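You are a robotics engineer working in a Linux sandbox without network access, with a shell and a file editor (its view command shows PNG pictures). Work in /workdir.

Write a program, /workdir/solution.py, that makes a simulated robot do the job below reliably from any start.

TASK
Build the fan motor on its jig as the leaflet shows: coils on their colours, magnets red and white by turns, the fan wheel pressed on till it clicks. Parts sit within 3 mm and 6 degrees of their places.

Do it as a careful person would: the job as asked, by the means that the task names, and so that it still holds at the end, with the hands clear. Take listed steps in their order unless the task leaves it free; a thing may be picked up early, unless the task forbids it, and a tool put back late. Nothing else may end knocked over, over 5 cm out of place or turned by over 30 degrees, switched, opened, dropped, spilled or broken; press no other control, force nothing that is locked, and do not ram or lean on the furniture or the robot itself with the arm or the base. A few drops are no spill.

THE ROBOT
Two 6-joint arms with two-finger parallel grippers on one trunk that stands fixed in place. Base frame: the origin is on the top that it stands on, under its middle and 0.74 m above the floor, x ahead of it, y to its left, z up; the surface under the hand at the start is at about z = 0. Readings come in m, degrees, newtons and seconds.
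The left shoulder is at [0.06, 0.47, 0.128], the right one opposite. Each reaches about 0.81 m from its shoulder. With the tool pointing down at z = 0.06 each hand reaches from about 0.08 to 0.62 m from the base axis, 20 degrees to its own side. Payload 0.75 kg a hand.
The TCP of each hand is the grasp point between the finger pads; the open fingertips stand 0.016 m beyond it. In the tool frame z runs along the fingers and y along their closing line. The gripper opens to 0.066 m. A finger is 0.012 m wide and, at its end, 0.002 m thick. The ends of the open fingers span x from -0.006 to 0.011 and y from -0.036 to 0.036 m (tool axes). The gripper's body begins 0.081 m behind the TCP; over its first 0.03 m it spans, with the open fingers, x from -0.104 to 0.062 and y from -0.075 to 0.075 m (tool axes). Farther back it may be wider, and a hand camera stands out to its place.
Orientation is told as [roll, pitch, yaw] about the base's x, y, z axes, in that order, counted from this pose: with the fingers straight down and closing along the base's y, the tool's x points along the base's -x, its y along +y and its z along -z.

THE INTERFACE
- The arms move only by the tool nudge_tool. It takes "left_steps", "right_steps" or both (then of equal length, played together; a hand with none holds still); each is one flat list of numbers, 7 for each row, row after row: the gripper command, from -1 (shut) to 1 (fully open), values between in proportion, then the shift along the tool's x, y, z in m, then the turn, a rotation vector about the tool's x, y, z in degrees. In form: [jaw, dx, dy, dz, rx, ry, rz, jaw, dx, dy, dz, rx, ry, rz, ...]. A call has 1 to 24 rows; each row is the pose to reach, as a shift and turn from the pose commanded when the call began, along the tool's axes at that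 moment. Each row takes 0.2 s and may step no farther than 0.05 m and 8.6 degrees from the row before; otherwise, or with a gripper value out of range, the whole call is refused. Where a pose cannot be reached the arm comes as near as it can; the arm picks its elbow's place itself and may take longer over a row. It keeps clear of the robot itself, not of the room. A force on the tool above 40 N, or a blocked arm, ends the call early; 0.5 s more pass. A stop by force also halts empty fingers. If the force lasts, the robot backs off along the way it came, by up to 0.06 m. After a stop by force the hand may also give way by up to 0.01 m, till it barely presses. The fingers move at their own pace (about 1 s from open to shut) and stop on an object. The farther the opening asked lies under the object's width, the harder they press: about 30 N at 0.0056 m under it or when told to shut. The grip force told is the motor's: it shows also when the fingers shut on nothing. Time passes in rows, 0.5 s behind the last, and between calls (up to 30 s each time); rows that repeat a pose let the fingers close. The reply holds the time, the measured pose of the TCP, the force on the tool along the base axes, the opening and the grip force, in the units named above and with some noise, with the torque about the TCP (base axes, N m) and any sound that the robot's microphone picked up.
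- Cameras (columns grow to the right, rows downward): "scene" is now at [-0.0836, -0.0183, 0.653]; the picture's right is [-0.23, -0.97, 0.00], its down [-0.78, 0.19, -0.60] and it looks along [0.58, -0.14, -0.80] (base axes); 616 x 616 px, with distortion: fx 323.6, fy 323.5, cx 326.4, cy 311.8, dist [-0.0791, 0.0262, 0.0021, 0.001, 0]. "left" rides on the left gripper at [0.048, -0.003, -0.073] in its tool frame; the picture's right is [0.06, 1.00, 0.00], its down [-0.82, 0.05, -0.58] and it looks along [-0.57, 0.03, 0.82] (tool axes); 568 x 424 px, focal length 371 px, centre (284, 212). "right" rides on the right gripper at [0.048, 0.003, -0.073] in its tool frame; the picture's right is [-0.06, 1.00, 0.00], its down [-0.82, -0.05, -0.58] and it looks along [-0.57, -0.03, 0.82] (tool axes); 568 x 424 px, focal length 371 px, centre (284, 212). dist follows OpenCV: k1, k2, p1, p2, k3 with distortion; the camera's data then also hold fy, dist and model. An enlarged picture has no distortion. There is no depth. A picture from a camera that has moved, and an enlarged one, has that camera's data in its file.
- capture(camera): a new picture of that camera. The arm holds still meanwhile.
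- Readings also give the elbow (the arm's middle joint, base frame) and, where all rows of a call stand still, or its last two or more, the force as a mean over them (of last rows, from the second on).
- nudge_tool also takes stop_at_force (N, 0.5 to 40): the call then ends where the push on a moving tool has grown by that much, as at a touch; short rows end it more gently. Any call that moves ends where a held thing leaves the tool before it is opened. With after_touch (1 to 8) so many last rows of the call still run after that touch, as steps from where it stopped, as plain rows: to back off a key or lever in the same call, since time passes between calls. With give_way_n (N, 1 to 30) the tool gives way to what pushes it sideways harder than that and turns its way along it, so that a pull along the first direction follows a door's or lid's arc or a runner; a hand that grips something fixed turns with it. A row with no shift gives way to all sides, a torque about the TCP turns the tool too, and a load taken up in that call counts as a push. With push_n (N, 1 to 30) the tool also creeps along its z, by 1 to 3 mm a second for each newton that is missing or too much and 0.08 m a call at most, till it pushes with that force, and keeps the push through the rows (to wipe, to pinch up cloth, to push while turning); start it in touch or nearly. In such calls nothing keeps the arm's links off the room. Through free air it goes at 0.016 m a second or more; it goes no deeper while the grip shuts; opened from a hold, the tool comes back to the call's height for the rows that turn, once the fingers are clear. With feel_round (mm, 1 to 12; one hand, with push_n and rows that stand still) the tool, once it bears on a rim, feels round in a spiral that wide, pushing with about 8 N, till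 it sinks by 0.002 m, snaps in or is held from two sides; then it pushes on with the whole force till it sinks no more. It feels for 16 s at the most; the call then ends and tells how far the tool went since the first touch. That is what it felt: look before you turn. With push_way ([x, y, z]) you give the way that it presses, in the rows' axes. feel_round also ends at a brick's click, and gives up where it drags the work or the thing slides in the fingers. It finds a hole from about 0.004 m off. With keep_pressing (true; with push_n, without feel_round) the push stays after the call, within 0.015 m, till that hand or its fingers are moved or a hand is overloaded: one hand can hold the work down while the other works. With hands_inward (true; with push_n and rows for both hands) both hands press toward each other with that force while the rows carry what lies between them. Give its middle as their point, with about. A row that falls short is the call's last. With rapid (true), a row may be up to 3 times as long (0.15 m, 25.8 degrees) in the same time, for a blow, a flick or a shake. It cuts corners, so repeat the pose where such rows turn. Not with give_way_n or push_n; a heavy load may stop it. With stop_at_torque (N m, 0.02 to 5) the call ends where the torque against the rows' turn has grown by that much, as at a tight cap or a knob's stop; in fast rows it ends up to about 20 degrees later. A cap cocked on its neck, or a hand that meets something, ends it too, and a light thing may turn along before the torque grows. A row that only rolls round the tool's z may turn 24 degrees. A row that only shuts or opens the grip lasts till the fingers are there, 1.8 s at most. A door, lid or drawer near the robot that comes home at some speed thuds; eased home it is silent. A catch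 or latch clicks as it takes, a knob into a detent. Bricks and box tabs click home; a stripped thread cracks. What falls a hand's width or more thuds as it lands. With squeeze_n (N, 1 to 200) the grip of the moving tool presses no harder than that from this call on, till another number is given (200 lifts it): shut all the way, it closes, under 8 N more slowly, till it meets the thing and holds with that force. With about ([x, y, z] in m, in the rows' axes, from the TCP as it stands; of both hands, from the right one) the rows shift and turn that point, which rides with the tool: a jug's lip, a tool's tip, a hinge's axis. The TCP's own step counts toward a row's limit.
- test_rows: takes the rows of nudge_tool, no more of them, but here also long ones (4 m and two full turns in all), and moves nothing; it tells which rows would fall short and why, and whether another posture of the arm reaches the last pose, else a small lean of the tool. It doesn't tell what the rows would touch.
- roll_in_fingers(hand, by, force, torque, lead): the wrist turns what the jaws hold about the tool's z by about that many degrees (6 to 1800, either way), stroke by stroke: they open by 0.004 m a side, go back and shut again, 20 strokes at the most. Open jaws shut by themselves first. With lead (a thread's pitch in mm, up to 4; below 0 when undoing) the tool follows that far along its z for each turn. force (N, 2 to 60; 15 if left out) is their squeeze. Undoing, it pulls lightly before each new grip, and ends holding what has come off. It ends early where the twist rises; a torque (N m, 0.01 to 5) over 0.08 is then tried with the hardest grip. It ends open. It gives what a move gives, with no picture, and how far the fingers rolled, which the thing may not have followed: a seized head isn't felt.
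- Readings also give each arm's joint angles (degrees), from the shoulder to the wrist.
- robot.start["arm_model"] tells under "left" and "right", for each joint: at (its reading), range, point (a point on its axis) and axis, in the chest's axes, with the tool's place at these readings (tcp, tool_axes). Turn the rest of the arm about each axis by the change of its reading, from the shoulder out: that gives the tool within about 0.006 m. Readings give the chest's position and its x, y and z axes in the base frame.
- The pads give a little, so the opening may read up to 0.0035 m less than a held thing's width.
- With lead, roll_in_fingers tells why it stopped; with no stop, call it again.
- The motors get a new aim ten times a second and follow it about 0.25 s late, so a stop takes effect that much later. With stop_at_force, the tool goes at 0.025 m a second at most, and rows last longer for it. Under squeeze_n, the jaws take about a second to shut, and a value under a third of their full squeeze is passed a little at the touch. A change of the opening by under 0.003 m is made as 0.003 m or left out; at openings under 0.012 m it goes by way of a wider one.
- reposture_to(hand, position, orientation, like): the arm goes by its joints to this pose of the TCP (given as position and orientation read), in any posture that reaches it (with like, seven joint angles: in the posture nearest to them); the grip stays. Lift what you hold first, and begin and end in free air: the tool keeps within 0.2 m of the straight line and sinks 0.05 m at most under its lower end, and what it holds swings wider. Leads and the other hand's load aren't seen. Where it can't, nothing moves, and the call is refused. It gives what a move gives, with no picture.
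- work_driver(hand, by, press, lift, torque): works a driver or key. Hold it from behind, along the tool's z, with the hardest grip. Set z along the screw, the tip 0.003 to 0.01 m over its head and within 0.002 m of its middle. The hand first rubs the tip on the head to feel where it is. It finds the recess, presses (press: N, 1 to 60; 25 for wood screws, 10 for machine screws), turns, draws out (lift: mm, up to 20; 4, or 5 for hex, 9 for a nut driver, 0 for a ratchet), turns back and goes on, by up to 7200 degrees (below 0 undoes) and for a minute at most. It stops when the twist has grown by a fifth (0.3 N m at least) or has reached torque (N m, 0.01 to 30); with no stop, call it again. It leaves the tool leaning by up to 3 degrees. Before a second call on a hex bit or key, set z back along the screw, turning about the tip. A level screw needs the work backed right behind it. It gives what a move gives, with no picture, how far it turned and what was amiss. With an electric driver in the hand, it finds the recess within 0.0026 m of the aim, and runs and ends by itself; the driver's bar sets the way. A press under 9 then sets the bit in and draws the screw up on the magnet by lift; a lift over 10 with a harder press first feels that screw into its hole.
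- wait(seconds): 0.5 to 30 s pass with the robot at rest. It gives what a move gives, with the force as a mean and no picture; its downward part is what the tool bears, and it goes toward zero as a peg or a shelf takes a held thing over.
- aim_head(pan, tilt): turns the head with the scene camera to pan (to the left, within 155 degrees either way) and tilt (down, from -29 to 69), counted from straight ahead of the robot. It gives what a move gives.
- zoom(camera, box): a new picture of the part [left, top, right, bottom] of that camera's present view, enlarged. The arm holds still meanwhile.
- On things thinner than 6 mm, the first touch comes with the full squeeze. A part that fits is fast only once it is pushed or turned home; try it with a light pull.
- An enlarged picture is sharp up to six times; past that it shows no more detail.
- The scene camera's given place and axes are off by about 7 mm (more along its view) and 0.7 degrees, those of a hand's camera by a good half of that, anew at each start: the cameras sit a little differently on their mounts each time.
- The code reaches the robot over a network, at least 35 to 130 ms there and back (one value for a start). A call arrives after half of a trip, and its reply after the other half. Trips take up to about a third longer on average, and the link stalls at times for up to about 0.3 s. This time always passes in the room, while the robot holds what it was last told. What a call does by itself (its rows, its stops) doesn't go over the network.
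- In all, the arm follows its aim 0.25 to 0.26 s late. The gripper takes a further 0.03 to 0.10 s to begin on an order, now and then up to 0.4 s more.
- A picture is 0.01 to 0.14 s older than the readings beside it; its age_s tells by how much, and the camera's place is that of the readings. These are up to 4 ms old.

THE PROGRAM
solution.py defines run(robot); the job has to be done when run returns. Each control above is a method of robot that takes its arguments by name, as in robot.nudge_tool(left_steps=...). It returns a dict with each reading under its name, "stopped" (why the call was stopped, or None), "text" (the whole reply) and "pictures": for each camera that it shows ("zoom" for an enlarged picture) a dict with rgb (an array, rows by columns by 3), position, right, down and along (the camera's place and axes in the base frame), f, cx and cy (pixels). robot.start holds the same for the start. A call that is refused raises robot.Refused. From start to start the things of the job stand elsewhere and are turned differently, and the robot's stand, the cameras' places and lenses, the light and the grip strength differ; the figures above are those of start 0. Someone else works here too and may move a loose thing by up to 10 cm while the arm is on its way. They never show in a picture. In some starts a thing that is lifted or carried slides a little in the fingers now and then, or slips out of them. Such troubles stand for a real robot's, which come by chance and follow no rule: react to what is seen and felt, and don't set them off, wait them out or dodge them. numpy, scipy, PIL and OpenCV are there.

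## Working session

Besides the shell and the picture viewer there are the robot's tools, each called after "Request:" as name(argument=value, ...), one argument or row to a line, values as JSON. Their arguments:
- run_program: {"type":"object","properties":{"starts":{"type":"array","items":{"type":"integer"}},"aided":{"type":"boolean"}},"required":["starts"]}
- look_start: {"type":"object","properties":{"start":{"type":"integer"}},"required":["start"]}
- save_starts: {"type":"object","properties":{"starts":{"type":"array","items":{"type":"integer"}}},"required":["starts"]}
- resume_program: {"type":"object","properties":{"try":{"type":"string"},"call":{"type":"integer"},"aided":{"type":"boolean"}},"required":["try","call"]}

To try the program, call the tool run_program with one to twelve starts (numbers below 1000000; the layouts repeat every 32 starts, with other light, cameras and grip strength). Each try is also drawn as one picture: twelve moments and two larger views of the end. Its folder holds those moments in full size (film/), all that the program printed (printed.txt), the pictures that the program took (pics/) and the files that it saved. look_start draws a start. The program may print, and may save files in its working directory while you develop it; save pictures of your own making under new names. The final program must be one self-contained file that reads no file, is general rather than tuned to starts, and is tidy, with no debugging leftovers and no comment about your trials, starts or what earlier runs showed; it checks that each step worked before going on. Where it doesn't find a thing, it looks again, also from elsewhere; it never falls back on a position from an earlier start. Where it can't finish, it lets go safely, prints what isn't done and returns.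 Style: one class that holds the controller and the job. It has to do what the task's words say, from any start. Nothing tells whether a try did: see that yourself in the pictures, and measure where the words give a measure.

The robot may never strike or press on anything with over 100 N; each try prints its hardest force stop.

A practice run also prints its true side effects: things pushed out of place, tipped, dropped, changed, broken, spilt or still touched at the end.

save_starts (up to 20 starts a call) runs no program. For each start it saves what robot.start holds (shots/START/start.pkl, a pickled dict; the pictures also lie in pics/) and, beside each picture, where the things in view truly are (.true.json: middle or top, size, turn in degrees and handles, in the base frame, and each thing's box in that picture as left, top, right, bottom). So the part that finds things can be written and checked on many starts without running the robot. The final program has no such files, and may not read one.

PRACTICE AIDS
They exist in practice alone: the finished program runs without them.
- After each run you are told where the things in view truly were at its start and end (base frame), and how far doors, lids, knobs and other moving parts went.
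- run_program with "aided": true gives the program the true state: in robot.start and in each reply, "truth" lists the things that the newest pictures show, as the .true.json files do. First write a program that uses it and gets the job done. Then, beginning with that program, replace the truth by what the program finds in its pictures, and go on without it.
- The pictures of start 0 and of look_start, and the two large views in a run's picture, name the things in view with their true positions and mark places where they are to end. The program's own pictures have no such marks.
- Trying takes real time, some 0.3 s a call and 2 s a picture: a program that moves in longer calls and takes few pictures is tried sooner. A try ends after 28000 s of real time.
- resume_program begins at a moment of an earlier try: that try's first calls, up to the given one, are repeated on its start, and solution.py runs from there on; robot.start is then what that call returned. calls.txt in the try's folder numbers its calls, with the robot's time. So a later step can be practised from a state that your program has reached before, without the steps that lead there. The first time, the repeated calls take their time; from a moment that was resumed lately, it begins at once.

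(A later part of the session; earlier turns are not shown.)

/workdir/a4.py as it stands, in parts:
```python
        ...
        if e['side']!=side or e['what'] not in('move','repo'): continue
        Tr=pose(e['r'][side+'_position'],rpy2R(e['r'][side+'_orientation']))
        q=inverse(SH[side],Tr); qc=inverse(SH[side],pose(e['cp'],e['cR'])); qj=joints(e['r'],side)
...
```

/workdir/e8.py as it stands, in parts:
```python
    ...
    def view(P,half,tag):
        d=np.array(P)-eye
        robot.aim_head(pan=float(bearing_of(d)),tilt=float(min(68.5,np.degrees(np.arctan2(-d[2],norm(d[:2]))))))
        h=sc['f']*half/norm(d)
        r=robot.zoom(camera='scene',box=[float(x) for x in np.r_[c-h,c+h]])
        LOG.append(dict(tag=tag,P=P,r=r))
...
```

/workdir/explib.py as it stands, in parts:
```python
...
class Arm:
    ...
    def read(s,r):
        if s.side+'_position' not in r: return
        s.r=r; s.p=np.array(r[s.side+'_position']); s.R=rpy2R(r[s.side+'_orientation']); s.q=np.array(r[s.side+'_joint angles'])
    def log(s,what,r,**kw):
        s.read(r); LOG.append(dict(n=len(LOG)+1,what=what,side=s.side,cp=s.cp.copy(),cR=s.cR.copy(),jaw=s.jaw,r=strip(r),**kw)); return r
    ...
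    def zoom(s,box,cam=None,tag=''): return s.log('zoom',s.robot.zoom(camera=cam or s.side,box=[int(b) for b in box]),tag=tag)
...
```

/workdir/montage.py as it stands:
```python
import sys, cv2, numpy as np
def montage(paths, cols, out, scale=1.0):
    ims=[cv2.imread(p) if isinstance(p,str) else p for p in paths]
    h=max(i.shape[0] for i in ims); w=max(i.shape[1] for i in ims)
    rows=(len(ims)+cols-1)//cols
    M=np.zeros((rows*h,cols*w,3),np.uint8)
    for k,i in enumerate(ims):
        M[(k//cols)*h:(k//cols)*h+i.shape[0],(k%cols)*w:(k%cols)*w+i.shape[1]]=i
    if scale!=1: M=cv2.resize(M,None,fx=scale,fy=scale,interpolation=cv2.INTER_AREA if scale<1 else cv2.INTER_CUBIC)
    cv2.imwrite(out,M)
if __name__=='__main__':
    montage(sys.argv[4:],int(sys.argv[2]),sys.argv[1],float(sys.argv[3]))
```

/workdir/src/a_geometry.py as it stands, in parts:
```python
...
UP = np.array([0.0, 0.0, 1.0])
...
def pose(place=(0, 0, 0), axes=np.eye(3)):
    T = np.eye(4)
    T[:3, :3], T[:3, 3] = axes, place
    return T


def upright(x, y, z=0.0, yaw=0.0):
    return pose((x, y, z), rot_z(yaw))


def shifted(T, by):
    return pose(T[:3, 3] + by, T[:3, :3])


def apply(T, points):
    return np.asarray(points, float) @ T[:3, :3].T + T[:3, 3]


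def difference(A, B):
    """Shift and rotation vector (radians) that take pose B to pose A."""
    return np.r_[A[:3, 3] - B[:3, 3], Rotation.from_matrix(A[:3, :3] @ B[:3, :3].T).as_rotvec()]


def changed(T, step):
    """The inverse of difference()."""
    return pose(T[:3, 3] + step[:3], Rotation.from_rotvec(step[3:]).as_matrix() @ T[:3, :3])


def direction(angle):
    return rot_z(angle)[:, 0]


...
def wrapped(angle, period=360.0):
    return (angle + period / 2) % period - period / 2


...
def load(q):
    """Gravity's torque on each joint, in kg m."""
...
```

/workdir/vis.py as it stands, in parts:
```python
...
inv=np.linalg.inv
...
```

View /workdir/tmp/m.png

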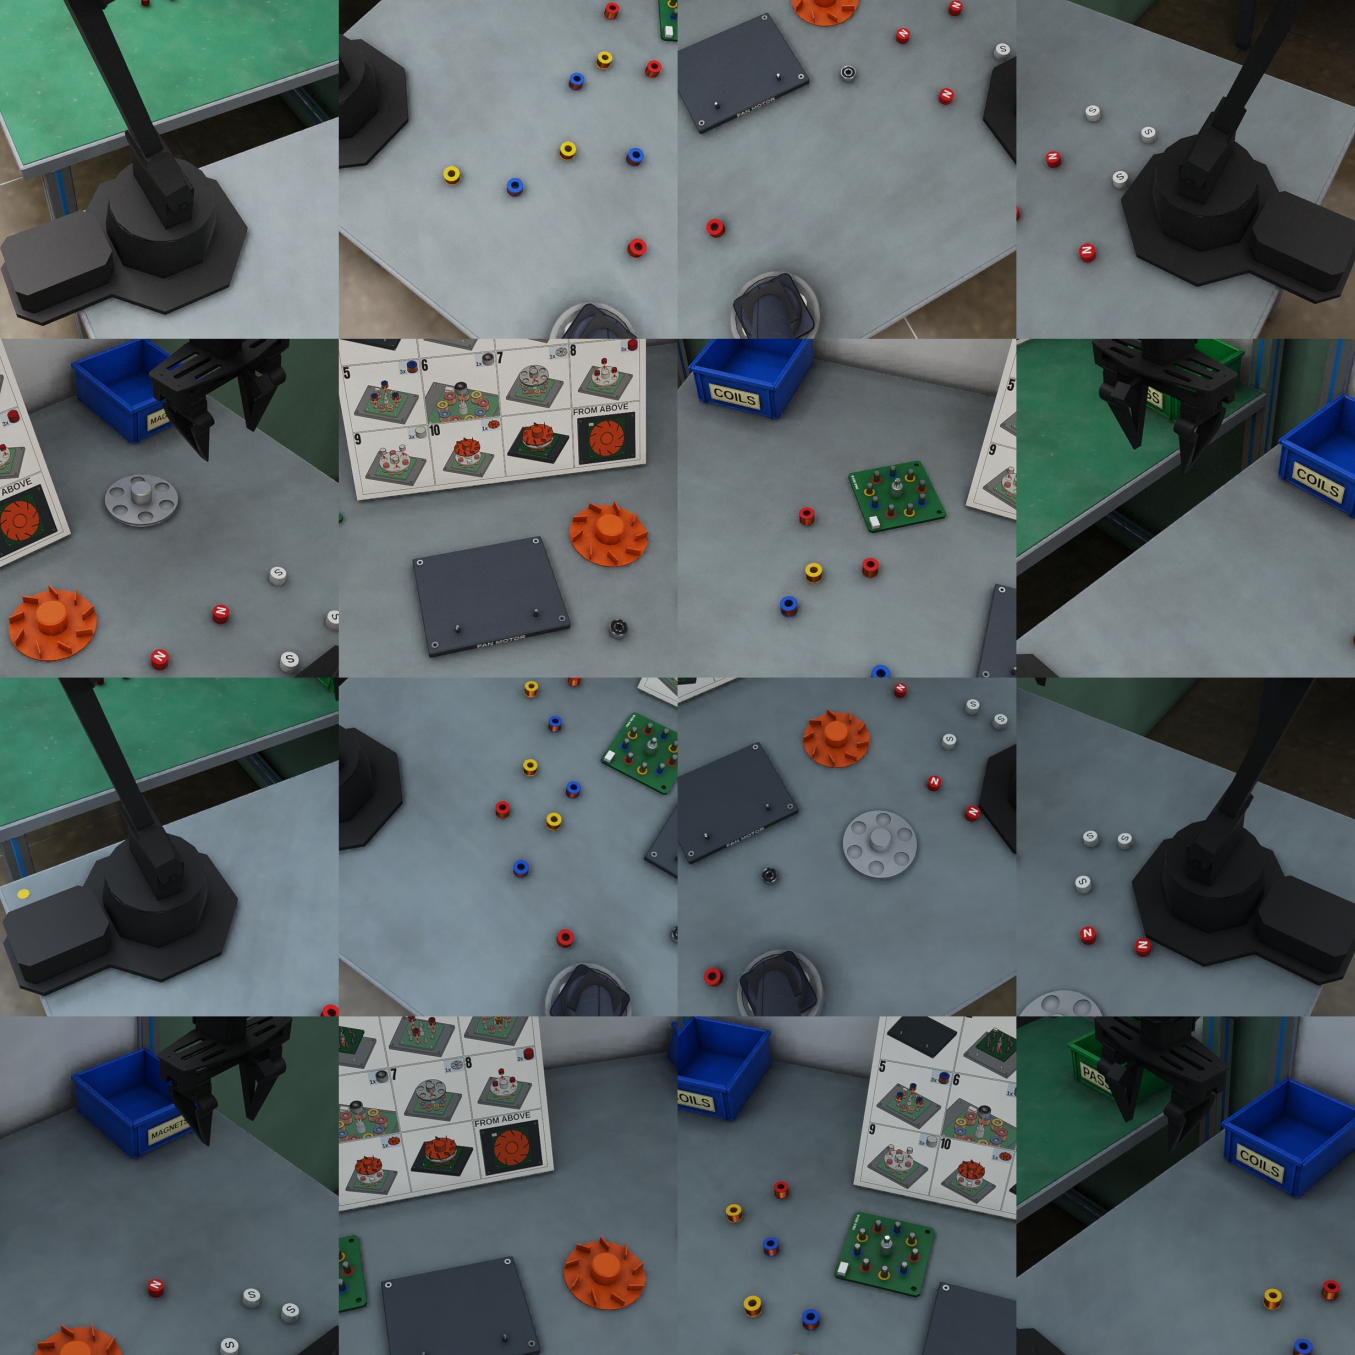

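```bash
cd /workdir && cat > src/b_vision.py <<'EOF'


# ---------------------------------------------------------------- seeing

# How the colour changes on crossing an edge inward; "any" takes every change.
CUES = {"red": (1, -.5, -.5), "yellow": (.5, .5, -1), "blue": (-.5, -.5, 1),
        "green": (-.5, 1, -.5), "orange": (1, 0, -1), "white": (.33, .33, .33),
        "dark": (-.33, -.33, -.33), "red on green": (.7, -.7, 0),
        "yellow on green": (.7, 0, -.7), "blue on green": (0, -.7, .7), "any": (0, 0, 0)}
HUES = {"red": 0, "orange": 18, "yellow": 46, "green": 140, "blue": 220}
# An edge point: its place, its tangent, the way inward, its cue, its weight, and whether it
# shows only on the side near the camera (1), only on the far side (-1) or all round (0).
PLACE, TANGENT, INWARD, CUE, WEIGHT, SIDE = slice(0, 3), slice(3, 6), slice(6, 9), slice(9, 12), 12, 13
FAINT = 2.0     # an edge of this many grey levels a pixel counts half


def circle(radius, z, cue, count, at=(0, 0), side=0, weight=1.0):
    out = np.array([direction(360 * (k + 0.5) / count) for k in range(count)])
    return np.c_[radius * out + (at[0], at[1], z), np.cross(UP, out), -out,
                 np.tile(CUES[cue] + (weight, side), (count, 1))]


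def line(start, end, inward, cue, count, side=0, weight=1.0):
    span = np.subtract(end, start)
    return np.c_[start + np.linspace(0.08, 0.92, count)[:, None] * span,
                 np.tile(np.r_[span / norm(span), inward, CUES[cue], weight, side], (count, 1))]


def rectangle(half_x, half_y, z, cue, count, side=0):
    corners = np.array([(1, -1, 1), (1, 1, 1), (-1, 1, 1), (-1, -1, 1)]) * (half_x, half_y, z)
    return np.vstack([line(corners[k], corners[(k + 1) % 4], -direction(90 * k), cue, count, side)
                      for k in range(4)])


def camera_pose(picture):
    u, _, vt = np.linalg.svd(np.transpose([picture["right"], picture["down"], picture["along"]]))
    return pose(picture["position"], u @ vt)


def view_of(picture):
    image = cv2.GaussianBlur(np.asarray(picture["rgb"], np.float32), (0, 0), 0.7)
    clear = np.zeros(image.shape[:2], np.uint8)
    clear[3:-3, 3:-3] = 1
    return NS(T=camera_pose(picture), image=image, clear=clear, f=picture["f"],
              centre=np.array([picture["cx"], picture["cy"]]) - 0.5)


def project(view, points):
    seen = apply(inv(view.T), points)
    return view.centre + view.f * seen[..., :2] / np.maximum(seen[..., 2:], 1e-3)


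def sample(image, pixels, blend=cv2.INTER_LINEAR):
    return cv2.remap(image, np.asarray(pixels, np.float32), None, blend)


def in_picture(view, points):
    return sample(view.clear, project(view, points)[None], cv2.INTER_NEAREST)[0] > 0


def hidden(points, eye, solids):
    """Which points lie behind one of the upright cylinders (x, y, radius, bottom, top)."""
    result, ray = np.zeros(len(points), bool), eye - points + 1e-9
    for x, y, radius, bottom, top in solids:
        ends = np.sort((np.array([bottom, top]) - points[:, 2:]) / ray[:, 2:]).clip(0, 1)
        start = points[:, :2] - (x, y)
        nearest = (-(start * ray[:, :2]).sum(1) / (ray[:, :2] ** 2).sum(1)).clip(*ends.T)
        result |= (np.diff(ends)[:, 0] > 1e-4) & (
            norm(start + nearest[:, None] * ray[:, :2], axis=1) < radius)
    return result


def exposed(view, model, T, others=()):
    """The edges that face the camera and that neither the thing itself nor others hide."""
    edges, eye = model.edges, view.T[:3, 3]
    ray = apply(inv(T), eye) - edges[:, PLACE]
    near = -(ray * edges[:, INWARD]).sum(1) / norm(ray, axis=1)
    keep = (edges[:, SIDE] == 0) | (edges[:, SIDE] * near > 0.03)
    for thing in [NS(T=T, model=model), *others]:
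        local = inv(thing.T)
        keep &= ~hidden(apply(local @ T, edges[:, PLACE]), apply(local, eye), thing.model.solids)
    return edges[keep]


def find_edges(view, edges, T, reach):
    """Looks across each edge, within reach pixels: the pixel found, the normal, the strength."""
    pixels = project(view, apply(T, edges[:, PLACE]))
    along, inward = (project(view, apply(T, edges[:, PLACE] + 1e-4 * edges[:, way])) - pixels
                     for way in (TANGENT, INWARD))
    along /= norm(along, axis=1, keepdims=True) + 1e-12
    normal = along[:, ::-1] * (-1, 1)
    normal *= np.where((inward * normal).sum(1) < 0, -1, 1)[:, None]
    steps = np.arange(-reach - 1.5, reach + 1.6, 0.5)
    across = pixels[:, None] + steps[:, None] * normal[:, None]
    profile = sum(sample(view.image, across + k * along[:, None]) for k in (-1.5, 0, 1.5)) / 3
    slope, steps = (profile[:, 4:] - profile[:, :-4]) / 2, steps[3:-3]
    slope = np.where(edges[:, CUE].any(1)[:, None], (slope * edges[:, None, CUE]).sum(2),
                     norm(slope, axis=2) / 3 ** 0.5)
    before, here, after = slope[:, :-2], slope[:, 1:-1], slope[:, 2:]
    peaks = ((here >= before) & (here > after)) * here.clip(0)
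    best = np.arange(len(edges)), (peaks * np.exp(-0.8 * (steps / reach) ** 2)).argmax(1)
    bend = np.minimum(before - 2 * here + after, -1e-6)
    offset = (steps + (0.25 * (before - after) / bend).clip(-0.5, 0.5))[best]
    return pixels + offset[:, None] * normal, normal, peaks[best] ** 2 / (peaks[best] ** 2 + FAINT ** 2)


def spread(level, height, tilt, turn):
    """Covariance of a pose from its standard deviations."""
    return np.diag(np.r_[level, level, height, np.radians([tilt, tilt, turn])] ** 2)


def fit(view, model, start, expected, covariance, others=(), reaches=(8, 5, 3, 2)):
    """The pose that lays the model's edges on the picture's, and the share of them that match."""
    T, prior = start, inv(covariance)
    for reach in reaches:
        edges = exposed(view, model, T, others)
        edges = edges[in_picture(view, apply(T, edges[:, PLACE]))] if len(edges) else edges
        if len(edges) < 12:
            return NS(T=expected, covariance=covariance, score=0.0, count=0.0)
        found, normal, strength = find_edges(view, edges, T, reach)
        strength *= edges[:, WEIGHT]
        for tolerance in np.maximum(0.5, reach / np.array([2, 4, 8, 16])):
            points = apply(T, edges[:, PLACE])
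            seen = apply(inv(view.T), points)
            miss = ((found - project(view, points)) * normal).sum(1)
            slope = np.c_[normal, -(normal * seen[:, :2]).sum(1) / seen[:, 2]]
            slope = (slope * view.f / seen[:, 2:]) @ view.T[:3, :3].T
            slope = np.c_[slope, np.cross(points - T[:3, 3], slope)]
            weight = strength / (1 + (miss / tolerance) ** 2) / max(1, reach / 3)
            information = prior + slope.T @ (slope * weight[:, None])
            pull = slope.T @ (weight * miss) - prior @ difference(T, expected)
            T = changed(T, np.linalg.solve(information, pull))
    count = strength[abs(miss) < 1].sum()
    return NS(T=T, covariance=inv(information), score=count / edges[:, WEIGHT].sum(), count=count)


def search(view, model, T, span, cell, turns=(0,), others=(), count=1):
    """The best poses of a model within a level span round T, seen as from straight above."""
    z = apply(T, (0, 0, model.level))[2]
    half, margin = round(span / cell), round((model.radius + 0.03) / cell)
    steps = cell * np.arange(-half - margin, half + margin + 1)
    pixels = project(view, np.dstack(np.broadcast_arrays(T[0, 3] + steps, T[1, 3] + steps[:, None], z)))
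    flat = cv2.GaussianBlur(sample(view.image, pixels), (0, 0), 1.0)
    slope = (cv2.Sobel(flat, -1, 1, 0) + 1j * cv2.Sobel(flat, -1, 0, 1)) / (8 * FAINT)
    slope *= cv2.erode(sample(view.clear, pixels, cv2.INTER_NEAREST), np.ones((5, 5)))[..., None]
    fields = {}
    for cue in map(tuple, np.unique(model.edges[:, CUE], axis=0)):
        field = slope @ np.float32(cue) if any(cue) else (slope ** 2).mean(2)
        fields[cue] = field / (abs(field) + 1)
    size, eye = 2 * half + 1, view.T[:3, 3]
    scores = np.zeros((len(turns), size, size), np.float32)
    for score, turn in zip(scores, turns):
        turned = T @ upright(0, 0, yaw=turn)
        edges = exposed(view, model, turned, others)
        ray = apply(turned, edges[:, PLACE]) - eye
        spots = (eye + ray * (z - eye[2]) / ray[:, 2:] - T[:3, 3])[:, :2] / cell + margin
        for (i, j), edge in zip(np.round(spots).astype(int).clip(0, 2 * margin), edges):
            way = complex(*(turned[:2, :3] @ edge[INWARD]) * (1, -1)) ** (1 if edge[CUE].any() else 2)
            score += (fields[tuple(edge[CUE])][j:j + size, i:i + size] * way).real * float(edge[WEIGHT])
        score /= max(edges[:, WEIGHT].sum(), 1)
    best, found = scores.max(0), []
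    for _ in range(count):
        j, i = np.unravel_index(best.argmax(), best.shape)
        turned = T @ upright(0, 0, yaw=turns[scores[:, j, i].argmax()])
        found.append(NS(T=shifted(turned, cell * np.array([i - half, j - half, 0])), score=best[j, i]))
        cv2.circle(best, (int(i), int(j)), round(1.5 * model.radius / cell), -1, -1)
    return found


def colour_of(view, points):
    """The name of the colour that the picture shows at most of these points."""
    rgb = np.median(sample(view.image, project(view, points)[None])[0], axis=0)
    hue, saturation, _ = cv2.cvtColor(np.float32([[rgb / 255]]), cv2.COLOR_RGB2HSV)[0, 0]
    return "grey" if saturation < 0.4 else min(HUES, key=lambda name: abs(wrapped(HUES[name] - hue)))
EOF
python3 - <<'EOF'
import pickle,collections
for f in('006_start0','007_start4','008_start1','008_start5','008_start10'):
    L=pickle.load(open(f'/workdir/runs/{f}/log.pkl','rb'))
    print(f,collections.Counter((e.get('tag'),e['what']) for e in L if e['what'] in('zoom','capture','cap')))
EOF
cat a4.py | head -50
```

```text
006_start0 Counter({('board', 'cap'): 7, ('board', 'zoom'): 7, ('jig', 'zoom'): 4, ('blue coil', 'cap'): 3, ('blue coil', 'zoom'): 3, ('double row bearing', 'cap'): 3, ('double row bearing', 'zoom'): 3, ('rotor', 'cap'): 3, ('rotor', 'zoom'): 3, ('fan', 'cap'): 3, ('fan', 'zoom'): 3, ('jig', 'cap'): 3, ('magnet', 'cap'): 3, ('magnet', 'zoom'): 3})
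007_start4 Counter({('b', 'cap'): 70, ('', 'cap'): 2})
008_start1 Counter({('v', 'cap'): 21, ('v', 'zoom'): 9, ('f', 'cap'): 4})
008_start5 Counter({('v', 'cap'): 22, ('v', 'zoom'): 10, ('f', 'cap'): 4})
008_start10 Counter({('v', 'cap'): 17, ('v', 'zoom'): 9, ('f', 'cap'): 4})
from kin import *
from vis import pose
from explib import rpy2R
import pickle,sys
np.set_printoptions(suppress=True,linewidth=200,precision=2,floatmode='fixed',sign=' ')
D=[]
for ri,run in enumerate(['006_start0','007_start4']):
  L=pickle.load(open(f'runs/{run}/log.pkl','rb'))
  for si,side in enumerate(('left','right')):
    prev=None; rows=[]
    for e in L:
        if e['side']!=side or e['what'] not in('move','repo'): continue
        Tr=pose(e['r'][side+'_position'],rpy2R(e['r'][side+'_orientation']))
        q=inverse(SH[side],Tr); qc=inverse(SH[side],pose(e['cp'],e['cR'])); qj=joints(e['r'],side)
        D.append(np.r_[q-qj,Tr[:3,:3].T@(Tr[:3,3]-forward(SH[side],qj)[:3,3])*1e3])
        if prev is not None: rows.append(np.r_[q,qc-q,q-prev])
        prev=q
    rows=np.array(rows); print(run,side)
    if ri==0:
        for r in rows: print(np.round(r[1:5]).astype(int),r[6:12],''.join('+' if x>.15 else '-' if x<-.15 else '0' for x in r[12:]))
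    else:
        for j in range(6):
            print(j,'+',np.sort(rows[rows[:,12+j]>.12,6+j])); print('  -',np.sort(rows[rows[:,12+j]<-.12,6+j]))
print(np.mean(D,0),np.std(D,0))
```

```bash
cd /workdir && python3 - <<'EOF'
import pickle
from montage import montage
L=pickle.load(open('runs/006_start0/log.pkl','rb'))
g=lambda tag,w:[list(e['r']['pictures'].values())[0]['rgb'][...,::-1] for e in L if e.get('tag')==tag and e['what']==w]
montage(g('jig','cap')+g('fan','zoom')+g('blue coil','zoom')+g('double row bearing','zoom'),3,'tmp/m.png',0.8)
EOF
```

```text
(no output)
```

View /workdir/tmp/m.png

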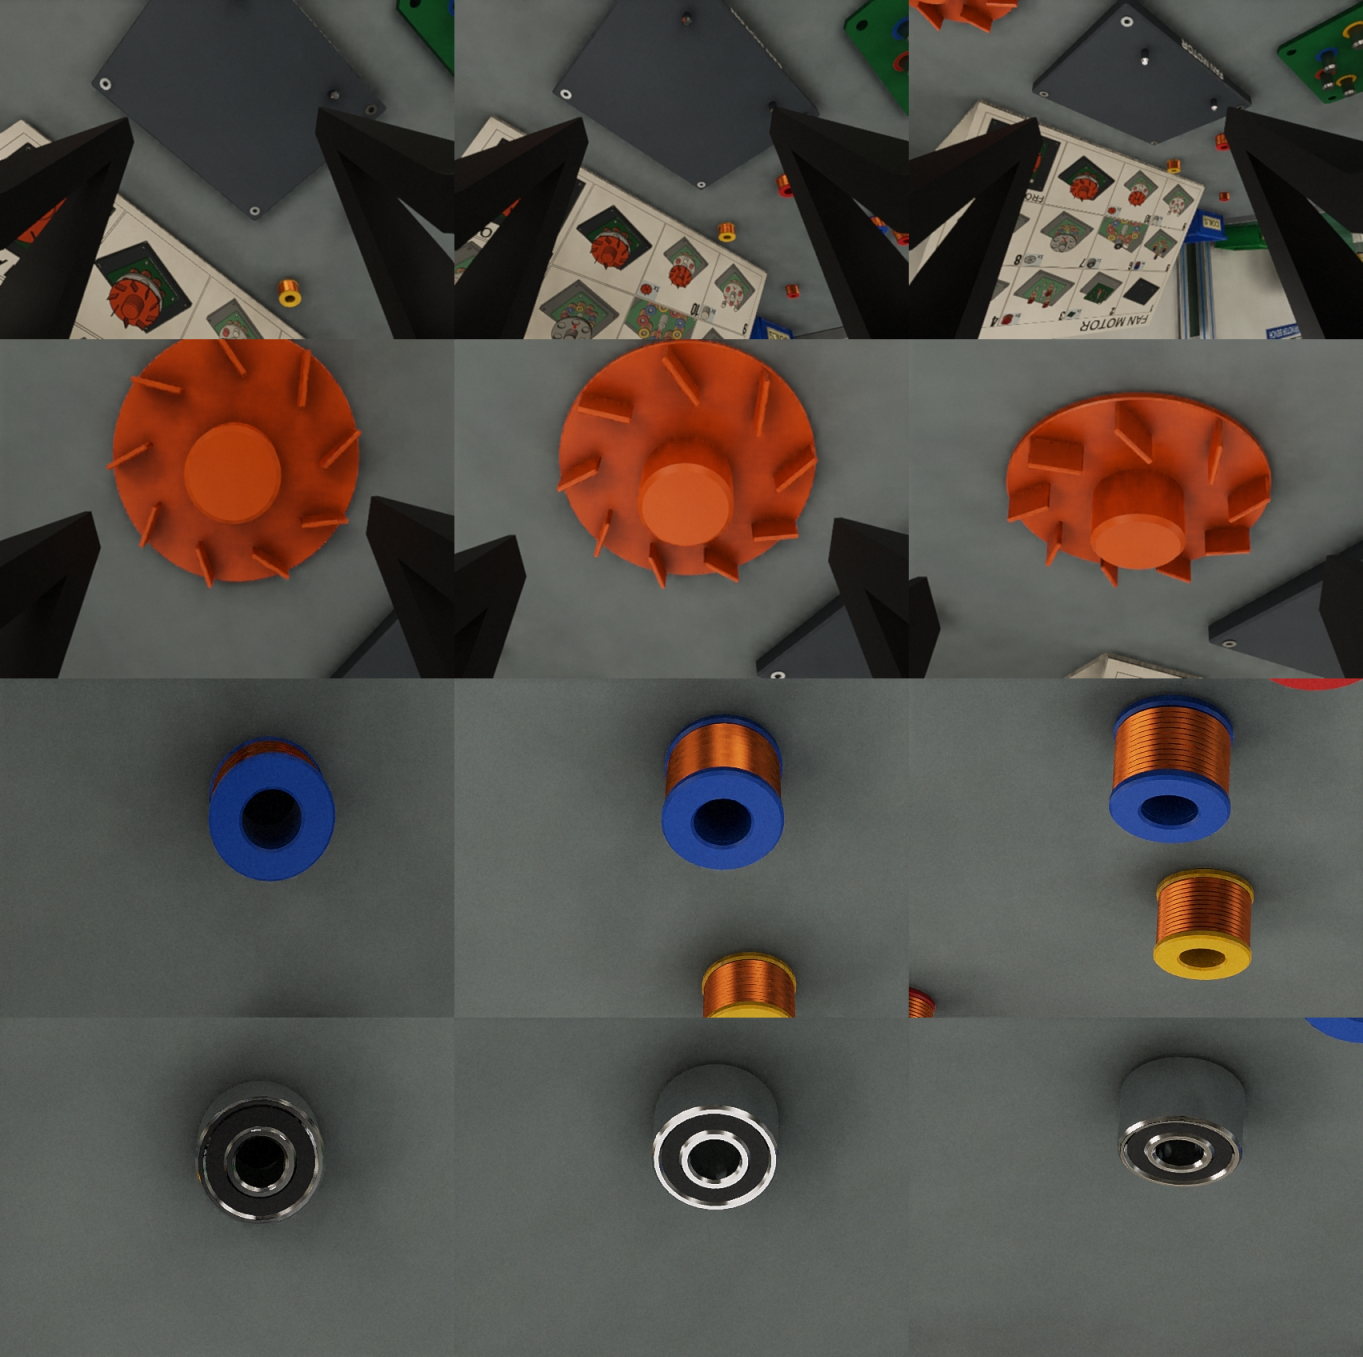

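```bash
cd /workdir && cat > src/c_parts.py <<'EOF'


# ---------------------------------------------------------------- the parts

PEGS = [0.038 * direction(180 + 40 * k) for k in range(9)]
PEG_COLOURS = ["red", "yellow", "blue"] * 3
POCKETS = [0.038 * direction(30 + 60 * k) for k in range(6)]
POCKET_COLOURS = ["red", "white"] * 3
PINS = [(-0.047, -0.047), (-0.047, 0.047)]
JIG_TOP, BOARD_TOP, BOSS_TOP, POCKET_FLOOR = 0.010, 0.005, 0.0218, 0.003


def part_model(edges, solids, radius, level, colour, patch, grip=(0, 0), period=0):
    """A part standing on z = 0.

    level: the height of its plainest edges; patch: (radius, height) of a ring in its colour;
    grip: (width, height) for the fingertips; period: the turn after which it looks the same.
    """
    return NS(edges=np.vstack(edges), solids=solids, radius=radius, level=level, colour=colour,
              patch=circle(*patch, "any", 24)[:, PLACE], width=grip[0], grip=grip[1], period=period)


def coil(colour):
    return part_model(
        [circle(0.0104, 0.0156, colour, 48, side=-1), circle(0.0104, 0.0148, colour, 48, side=1, weight=0.5),
         circle(0.0049, 0.0158, "dark", 24), circle(0.0104, 0.0004, colour, 48, side=1)],
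        [(0, 0, 0.0098, 0.0008, 0.0145)], 0.0104, 0.016, colour, (0.0078, 0.016), (0.0208, 0.007))


def magnet(colour):
    return part_model(
        [circle(0.01, 0.014, colour, 48, side=-1), circle(0.01, 0.014, colour, 48, side=1, weight=0.5),
         circle(0.01, 0.00145, colour, 48, side=1)],
        [(0, 0, 0.0095, 0.002, 0.0135)], 0.01, 0.014, colour.replace("white", "grey"),
        (0.0082, 0.014), (0.02, 0.006))


def bearing():
    return part_model(
        [circle(0.00973, 0.012, "dark", 48), circle(0.00577, 0.012, "white", 32),
         circle(0.00473, 0.012, "dark", 24), circle(0.011, 0.0114, "any", 48, weight=0.5),
         circle(0.011, 0.0004, "any", 48, side=1, weight=0.5)],
        [(0, 0, 0.0105, 0.001, 0.011)], 0.011, 0.012, "grey", (0.0103, 0.012), (0.022, 0.004))


def board():
    edges = [rectangle(0.056, 0.056, BOARD_TOP, "green", 24, -1), rectangle(0.056, 0.056, 0, "green", 24, 1),
             circle(0.0079, BOSS_TOP, "any", 24, weight=0.5), circle(0.003, 0.0345, "any", 12, weight=0.5)]
    edges += [circle(0.00355, BOARD_TOP, "dark", 16, hole) for hole in PINS]
    for peg, colour in zip(PEGS, PEG_COLOURS):
        edges += [circle(0.0075, 0.0051, colour + " on green", 24, peg),
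                  circle(0.0033, 0.0204, "any", 12, peg, weight=0.5)]
    solids = [(x, y, 0.0048, BOARD_TOP, 0.0194) for x, y, _ in PEGS]
    solids += [(0, 0, 0.0078, BOARD_TOP, 0.0208), (0, 0, 0.0042, BOARD_TOP, 0.0335),
               (0.045, 0.045, 0.011, BOARD_TOP, 0.013), (0, 0, 0.055, 0.0005, 0.0045)]
    return part_model(edges, solids, 0.076, BOARD_TOP, "green", (0.02, BOARD_TOP), (0.0158, 0.010), 360)


def rotor():
    edges = [circle(0.052, 0.007, "white", 72, side=-1), circle(0.052, 0.007, "any", 72, side=1, weight=0.5),
             circle(0.0137, 0.0274, "any", 32), circle(0.015, 0.0258, "any", 32, side=1, weight=0.5)]
    edges += [circle(0.01054, 0.007, "dark", 24, pocket) for pocket in POCKETS]
    return part_model(edges, [(0, 0, 0.0148, 0.007, 0.0252), (0, 0, 0.0515, 0, 0.0065)],
                      0.052, 0.007, "grey", (0.022, 0.007), (0.03, 0.015), 60)


def fan():
    edges = [circle(0.0525, 0.002, "orange", 72, side=-1), circle(0.0525, 0, "orange", 72, side=1),
             circle(0.01665, 0.025, "any", 48)]
    return part_model(edges, [(0, 0, 0.0185, 0.002, 0.023), (0, 0, 0.052, 0.0004, 0.0016)],
                      0.0525, 0.002, "orange", (0.012, 0.025), (0.0374, 0.013), 40)


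def jig():
    edges = [rectangle(0.068, 0.085, JIG_TOP, "dark", 30, -1), rectangle(0.068, 0.085, 0, "dark", 30, 1)]
    for screw in ((x, y) for x in (-0.059, 0.059) for y in (-0.076, 0.076)):
        edges += [circle(0.0039, 0.0117, "white", 16, screw), circle(0.0019, 0.0117, "dark", 8, screw)]
    edges += [circle(0.0017, 0.0215, "any", 8, pin) for pin in PINS]
    solids = [(x, y, 0.003, JIG_TOP, 0.019) for x, y in PINS] + [(0, 0, 0.066, 0.001, 0.009)]
    return part_model(edges, solids, 0.109, JIG_TOP, "grey", (0.03, JIG_TOP), period=360)


MODELS = {"jig": jig(), "stator board": board(), "rotor disc": rotor(), "fan wheel": fan(),
          "red coil": coil("red"), "yellow coil": coil("yellow"), "blue coil": coil("blue"),
          "red magnet": magnet("red"), "white magnet": magnet("white"), "bearing": bearing()}
EOF
cat > dev.py <<'EOF'
import glob,json,pickle,sys,time,os
for _f in sorted(glob.glob('/workdir/src/[a-y]_*.py')): exec(compile(open(_f).read(),_f,'exec'))
from montage import montage
np.set_printoptions(suppress=True,linewidth=200,precision=2,floatmode='fixed',sign=' ')
def loadpic(path):
    d=json.load(open(path[:-4]+'.json')); d['rgb']=cv2.imread(path)[...,::-1].copy(); return d
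def mkview(p):
    v=view_of(p); v.rgb=np.asarray(p['rgb']); return v
def darkblind(v):
    m=(v.image.max(2)<30)&(v.image.max(2)-v.image.min(2)<8)
    m=cv2.morphologyEx(m.astype(np.uint8),cv2.MORPH_OPEN,np.ones((25,25),np.uint8)); v.clear[cv2.dilate(m,np.ones((13,13),np.uint8))>0]=0; return v
def draw(v,model,T,others=(),scale=1,img=None):
    im=np.ascontiguousarray(cv2.resize(v.rgb[...,::-1],None,fx=scale,fy=scale,interpolation=cv2.INTER_CUBIC)) if img is None else img
    E=exposed(v,model,T,others)
    if len(E): E=E[in_picture(v,apply(T,E[:,PLACE]))]
    if len(E)==0: return im
    f,n,w=find_edges(v,E,T,2); uv=project(v,apply(T,E[:,PLACE])); r=((f-uv)*n).sum(1)
    for p,ri,wi in zip(uv,r,w): cv2.circle(im,tuple(int(x) for x in np.round(((p+.5)*scale-.5)*4)),3,(0,255,0) if abs(ri)<1 and wi>.3 else (255,0,255),-1,cv2.LINE_AA,2)
    return im
def ortho(v,T,z,half,cell):
    s=np.arange(-half,half,cell)+cell/2; P=np.dstack(np.broadcast_arrays(-s[:,None],-s[None,:],z))
    return np.ascontiguousarray(cv2.remap(v.rgb,project(v,apply(T,P)).astype(np.float32),None,cv2.INTER_CUBIC)[...,::-1])
def refine(model,obs,fixed=(),rounds=3,reach=3,sig=2.0):
    """obs: list of NS(view,T,expected,cov,others). Per edge group: inward and z offset (mm)."""
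    from scipy.optimize import least_squares
    from scipy.sparse import lil_matrix
    E0=np.c_[model.edges,np.zeros(len(model.edges))]
    key=np.round(np.c_[E0[:,2]*1e3,E0[:,CUE],E0[:,WEIGHT],E0[:,SIDE],np.abs(E0[:,TANGENT][:,0])==1,np.abs(E0[:,TANGENT][:,1])==1],2)
    keys,g=np.unique(key,axis=0,return_inverse=True); E0[:,14]=g.ravel(); G=len(keys); x=np.zeros((G,2))
    def moved(E,x):
        E=E.copy(); k=E[:,14].astype(int); E[:,PLACE]+=1e-3*(-x[k,:1]*E[:,INWARD]+x[k,1:]*UP); return E
    for rd in range(rounds):
        m=NS(**{**vars(model),'edges':moved(E0,x)}); H=np.zeros((2*G,2*G)); b=np.zeros(2*G); st=np.zeros((G,3))
        for o in obs:
            r=fit(o.view,m,o.T,o.expected,o.cov,o.others,(reach+2,reach)); o.T=r.T; o.score=r.score
            E=exposed(o.view,m,o.T,o.others); E=E[in_picture(o.view,apply(o.T,E[:,PLACE]))]
            f,n,w=find_edges(o.view,E,o.T,reach); P=apply(o.T,E[:,PLACE]); miss=((f-project(o.view,P))*n).sum(1); q=apply(inv(o.view.T),P)
            S=(np.c_[n,-(n*q[:,:2]).sum(1)/q[:,2]]*o.view.f/q[:,2:])@o.view.T[:3,:3].T; Jp=np.c_[S,np.cross(P-o.T[:3,3],S)]
            k=E[:,14].astype(int); Jx=np.zeros((len(E),2*G)); i=np.arange(len(E))
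            Jx[i,2*k]=-(S*(E[:,INWARD]@o.T[:3,:3].T)).sum(1)*1e-3; Jx[i,2*k+1]=S@o.T[:3,2]*1e-3
            ww=w/(1+(miss/(1.0 if rd<rounds-1 else .5))**2); A=Jp.T@(Jp*ww[:,None])+inv(o.cov); B=Jx.T@(Jp*ww[:,None])
            H+=Jx.T@(Jx*ww[:,None])-B@np.linalg.solve(A,B.T); b+=Jx.T@(ww*miss)-B@np.linalg.solve(A,Jp.T@(ww*miss)-inv(o.cov)@difference(o.T,o.expected))
            np.add.at(st,k,np.c_[np.ones(len(E)),w*(abs(miss)<1),w])
        pr=np.ones((G,2))/sig**2
        for k,j in fixed: pr[k,j]=1e9
        H+=np.diag(pr.ravel()); x+=np.linalg.solve(H,b-(pr*x).ravel()).reshape(G,2)
    sd=np.sqrt(np.diag(inv(H))).reshape(G,2)
    for k in range(G): print(k,keys[k],'out,dz',x[k],'sd',sd[k],'n %d match %.2f strength %.2f'%(st[k,0],st[k,1]/max(1,st[k,0]),st[k,2]/max(1,st[k,0])))
    return NS(**{**vars(model),'edges':moved(E0,x)})
EOF
cat > t1.py <<'EOF'
exec(open('dev.py').read())
for kind in MODELS:
  m=MODELS[kind]; t=time.time(); out=[]
  for f in sorted(glob.glob('runs/012_start8/pics/*zoom.png')):
    v=mkview(loadpic(f)); ray=v.T[:3,2]; c=v.T[:3,3]-ray*v.T[2,3]/ray[2]
    big=m.radius>.03
    turns=(0,) if kind in('jig','fan wheel') or not m.period else np.arange(0,m.period,8)
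    for h in search(v,m,upright(c[0],c[1]),.22,.0025 if big else .001,turns,count=1 if big else 4):
        r=fit(v,m,h.T,h.T,spread(.005,.004,1,5),reaches=(6,4,3,2))
        out.append((round(float(h.score),2),round(r.score,2),int(r.count),colour_of(v,apply(r.T,m.patch)),np.round(r.T[:3,3]*1e3).astype(int).tolist()))
  print(kind,'%.1fs'%(time.time()-t))
  for o in sorted(out,reverse=True)[:4 if big else 10]: print('   ',o)
EOF
python3 t1.py
```

```text
jig 0.4s
    (0.54, np.float64(0.94), 189, 'grey', [322, -95, 3])
    (0.33, np.float64(0.92), 161, 'grey', [326, -95, 9])
    (0.23, np.float64(0.21), 47, 'grey', [55, 436, 2])
    (0.19, np.float64(0.13), 31, 'grey', [56, -431, -3])
stator board 7.9s
    (0.7, np.float64(0.84), 309, 'green', [499, 137, -2])
    (0.19, np.float64(0.18), 62, 'grey', [669, -127, 0])
    (0.17, np.float64(0.12), 39, 'blue', [628, 511, 0])
    (0.13, np.float64(0.06), 21, 'green', [-19, 697, 0])
rotor disc 1.0s
    (0.68, np.float64(0.94), 216, 'grey', [490, -479, -2])
    (0.31, np.float64(0.22), 50, 'orange', [570, -231, -1])
    (0.26, np.float64(0.21), 48, 'green', [479, 129, -1])
    (0.25, np.float64(0.26), 53, 'grey', [622, 418, -1])
fan wheel 0.3s
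    (0.87, np.float64(0.88), 103, 'orange', [378, -272, -2])
    (0.41, np.float64(0.25), 29, 'grey', [601, 437, 2])
    (0.4, np.float64(0.17), 19, 'yellow', [52, 250, -1])
    (0.38, np.float64(0.15), 15, 'grey', [120, 32, 0])
red coil 0.8s
    (0.91, np.float64(0.99), 81, 'red', [418, 242, -1])
    (0.9, np.float64(0.99), 82, 'red', [363, 136, -1])
    (0.9, np.float64(0.99), 80, 'yellow', [181, 152, 3])
    (0.9, np.float64(0.99), 80, 'yellow', [59, 255, 3])
    (0.89, np.float64(0.99), 80, 'yellow', [333, 201, 0])
    (0.87, np.float64(0.98), 78, 'red', [126, 27, 4])
    (0.85, np.float64(0.99), 80, 'red', [120, 8, 2])
    (0.61, np.float64(0.99), 80, 'yellow', [337, 192, 2])
    (0.55, np.float64(0.41), 34, 'yellow', [675, -100, -1])
    (0.55, np.float64(0.3), 25, 'yellow', [512, 105, 1])
yellow coil 0.8s
    (0.92, np.float64(1.0), 80, 'yellow', [59, 255, 3])
    (0.91, np.float64(1.0), 80, 'yellow', [333, 201, 0])
    (0.91, np.float64(1.0), 80, 'yellow', [181, 152, 2])
    (0.85, np.float64(0.98), 81, 'red', [364, 136, -2])
    (0.85, np.float64(0.96), 79, 'red', [419, 242, -2])
    (0.83, np.float64(0.98), 78, 'red', [126, 28, 3])
    (0.81, np.float64(0.99), 79, 'red', [121, 8, 2])
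    (0.56, np.float64(0.41), 33, 'yellow', [675, -100, -1])
    (0.55, np.float64(0.29), 24, 'yellow', [461, 109, 0])
    (0.55, np.float64(0.26), 21, 'grey', [611, 399, 1])
blue coil 0.8s
    (0.82, np.float64(0.94), 76, 'blue', [276, 213, 2])
    (0.78, np.float64(0.84), 68, 'blue', [95, 178, 3])
    (0.73, np.float64(0.94), 75, 'blue', [282, 205, 1])
    (0.72, np.float64(0.92), 74, 'blue', [228, 74, 2])
    (0.47, np.float64(0.27), 22, 'blue', [485, 98, 0])
    (0.41, np.float64(0.35), 28, 'grey', [643, -154, -1])
    (0.41, np.float64(0.23), 18, 'blue', [459, 157, 0])
    (0.39, np.float64(0.17), 14, 'blue', [598, 472, 1])
    (0.38, np.float64(0.4), 32, 'grey', [661, -157, 0])
    (0.38, np.float64(0.37), 30, 'grey', [585, -9, 1])
red magnet 0.7s
    (0.92, np.float64(0.6), 35, 'red', [361, 135, 3])
    (0.9, np.float64(0.47), 26, 'red', [128, 28, 1])
    (0.9, np.float64(0.36), 20, 'yellow', [332, 200, 2])
    (0.89, np.float64(0.99), 58, 'red', [141, -337, -1])
    (0.89, np.float64(0.64), 37, 'red', [417, 241, 3])
    (0.88, np.float64(0.99), 57, 'red', [275, -429, -1])
    (0.88, np.float64(0.37), 20, 'red', [120, 8, 3])
    (0.87, np.float64(0.99), 58, 'red', [152, -329, -2])
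    (0.87, np.float64(0.99), 57, 'red', [260, -339, -1])
    (0.87, np.float64(0.56), 32, 'yellow', [59, 255, 2])
white magnet 0.7s
    (0.84, np.float64(0.99), 56, 'grey', [274, -527, 0])
    (0.82, np.float64(0.9), 52, 'grey', [175, -443, -1])
    (0.82, np.float64(0.85), 48, 'grey', [181, -530, -1])
    (0.65, np.float64(0.98), 57, 'grey', [265, -525, -2])
    (0.63, np.float64(0.47), 27, 'grey', [505, -491, 0])
    (0.54, np.float64(0.39), 22, 'grey', [613, 449, 1])
    (0.53, np.float64(0.52), 31, 'grey', [615, 751, 2])
    (0.52, np.float64(0.49), 28, 'grey', [618, 407, 2])
    (0.51, np.float64(0.56), 33, 'grey', [622, -618, 0])
    (0.51, np.float64(0.28), 16, 'grey', [129, 617, 1])
bearing 1.0s
    (0.66, np.float64(0.76), 105, 'grey', [237, -233, -2])
    (0.63, np.float64(0.78), 108, 'grey', [244, -235, -3])
    (0.47, np.float64(0.48), 66, 'grey', [451, -494, 1])
    (0.47, np.float64(0.34), 47, 'red', [117, 8, 0])
    (0.46, np.float64(0.45), 62, 'grey', [485, -438, 0])
    (0.46, np.float64(0.32), 44, 'red', [123, 27, 0])
    (0.44, np.float64(0.42), 59, 'grey', [452, -457, 0])
    (0.43, np.float64(0.33), 45, 'blue', [92, 177, 0])
    (0.42, np.float64(0.46), 63, 'grey', [517, -456, 0])
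    (0.41, np.float64(0.54), 75, 'grey', [615, -169, -1])
```

```bash
cd /workdir && cat > t2.py <<'EOF'
exec(open('dev.py').read())
L=pickle.load(open('runs/006_start0/log.pkl','rb'))
hand=lambda tag:[darkblind(mkview(list(e['r']['pictures'].values())[0])) for e in L if e.get('tag')==tag and e['what'] in('cap','zoom')]
tiles=[mkview(loadpic(f)) for f in sorted(glob.glob('runs/012_start*/pics/*zoom.png'))]
def collect(kind,views,span,cell,turns=(0,),cov=spread(.01,.01,3,5),at=None,mins=.5):
    m=MODELS[kind]; obs=[]
    for v in views:
        ray=v.T[:3,2]; c=v.T[:3,3]-ray*v.T[2,3]/ray[2] if at is None else at
        hs=[search(v,m,upright(c[0],c[1],dz),span,cell,turns)[0] for dz in((0,) if at is None else(-.008,0,.008))]; h=max(hs,key=lambda h:h.score)
        r=fit(v,m,h.T,h.T,cov,reaches=(6,4,3,2) if at is None else (16,12,8,5,3))
        if r.score>mins and r.count>60: obs.append(NS(view=v,T=r.T,expected=h.T,cov=cov,others=()))
    return obs
if __name__=='__main__':
  obs=collect('jig',tiles,.2,.0025,cov=spread(.01,.01,1,5))+collect('jig',hand('jig'),.05,.0015,(-4,0,4),at=(.33,-.08),mins=.3); print(len(obs))
  m=refine(MODELS['jig'],obs,fixed=[(0,1),(1,1),(0,0),(1,0)]); print([round(o.score,2) for o in obs])
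  ims=[draw(o.view,m,o.T) for o in obs[-6:]]
  obs=collect('fan wheel',tiles,.2,.0025,cov=spread(.01,.005,1,5))+collect('fan wheel',hand('fan'),.05,.0015,at=(.33,-.25),mins=.3); print(len(obs))
  m=refine(MODELS['fan wheel'],obs,fixed=[(0,1),(0,0)]); print([round(o.score,2) for o in obs]); print([np.round(o.T[:3,3]*1e3) for o in obs])
  pickle.dump([(o.view,o.T) for o in obs],open('tmp/fan.pkl','wb'))
  ims+=[ortho(o.view,o.T,.015,.06,.00028) for o in obs[-3:]]
  montage(ims,3,'tmp/m.png',.8)
EOF
rm -f tmp/m.png; python3 t2.py
```

```text
16
0 [ 0.00 -0.33 -0.33 -0.33  1.00  1.00  0.00  1.00] out,dz [ 0.00 -0.00] sd [ 0.00  0.00] n 352 match 0.53 strength 0.71
1 [ 0.00 -0.33 -0.33 -0.33  1.00  1.00  1.00  0.00] out,dz [-0.00  0.00] sd [ 0.00  0.00] n 76 match 0.75 strength 0.83
2 [10.00 -0.33 -0.33 -0.33  1.00 -1.00  0.00  1.00] out,dz [-0.14 -0.61] sd [ 0.13  0.23] n 482 match 0.93 strength 0.93
3 [10.00 -0.33 -0.33 -0.33  1.00 -1.00  1.00  0.00] out,dz [ 0.10 -0.71] sd [ 0.07  0.26] n 508 match 0.94 strength 0.95
4 [11.70 -0.33 -0.33 -0.33  1.00  0.00  0.00  0.00] out,dz [-0.17  0.12] sd [ 0.04  0.14] n 364 match 0.92 strength 0.97
5 [ 11.70   0.33   0.33   0.33   1.00   0.00   0.00   0.00] out,dz [-0.00  0.19] sd [ 0.03  0.12] n 725 match 0.94 strength 0.96
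6 [ 21.50   0.00   0.00   0.00   1.00   0.00   0.00   0.00] out,dz [-0.14  0.05] sd [ 0.05  0.16] n 213 match 0.80 strength 0.88
[np.float64(0.91), np.float64(0.93), np.float64(0.91), np.float64(0.98), np.float64(0.89), np.float64(0.93), np.float64(0.94), np.float64(0.89), np.float64(0.92), np.float64(0.87), np.float64(0.87), np.float64(0.87), np.float64(0.66), np.float64(0.82), np.float64(0.6), np.float64(0.9)]
12
0 [ 0.00  1.00  0.00 -1.00  1.00  1.00  0.00  0.00] out,dz [-0.00 -0.00] sd [ 0.00  0.00] n 287 match 0.84 strength 0.97
1 [ 2.00  1.00  0.00 -1.00  1.00 -1.00  0.00  0.00] out,dz [-0.11 -1.36] sd [ 0.13  0.52] n 331 match 0.80 strength 0.92
2 [ 25.00   0.00   0.00   0.00   1.00   0.00   0.00   0.00] out,dz [-0.05 -1.13] sd [ 0.06  0.26] n 576 match 0.68 strength 0.80
[np.float64(0.92), np.float64(0.86), np.float64(0.89), np.float64(0.89), np.float64(0.54), np.float64(0.9), np.float64(0.68), np.float64(0.61), np.float64(0.85), np.float64(0.81), np.float64(0.86), np.float64(0.84)]
[array([ 387.00, -207.00,   -3.00]), array([ 307.00, -251.00,   -4.00]), array([ 393.00, -222.00,    1.00]), array([ 379.00, -273.00,   -3.00]), array([180.00, -68.00,  -1.00]), array([ 392.00, -136.00,   -3.00]), array([ 331.00, -282.00,   -8.00]), array([ 332.00, -282.00,   -8.00]), array([ 335.00, -280.00,   -4.00]), array([ 335.00, -280.00,   -4.00]), array([ 337.00, -279.00,    1.00]), array([ 337.00, -279.00,    1.00])]
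```

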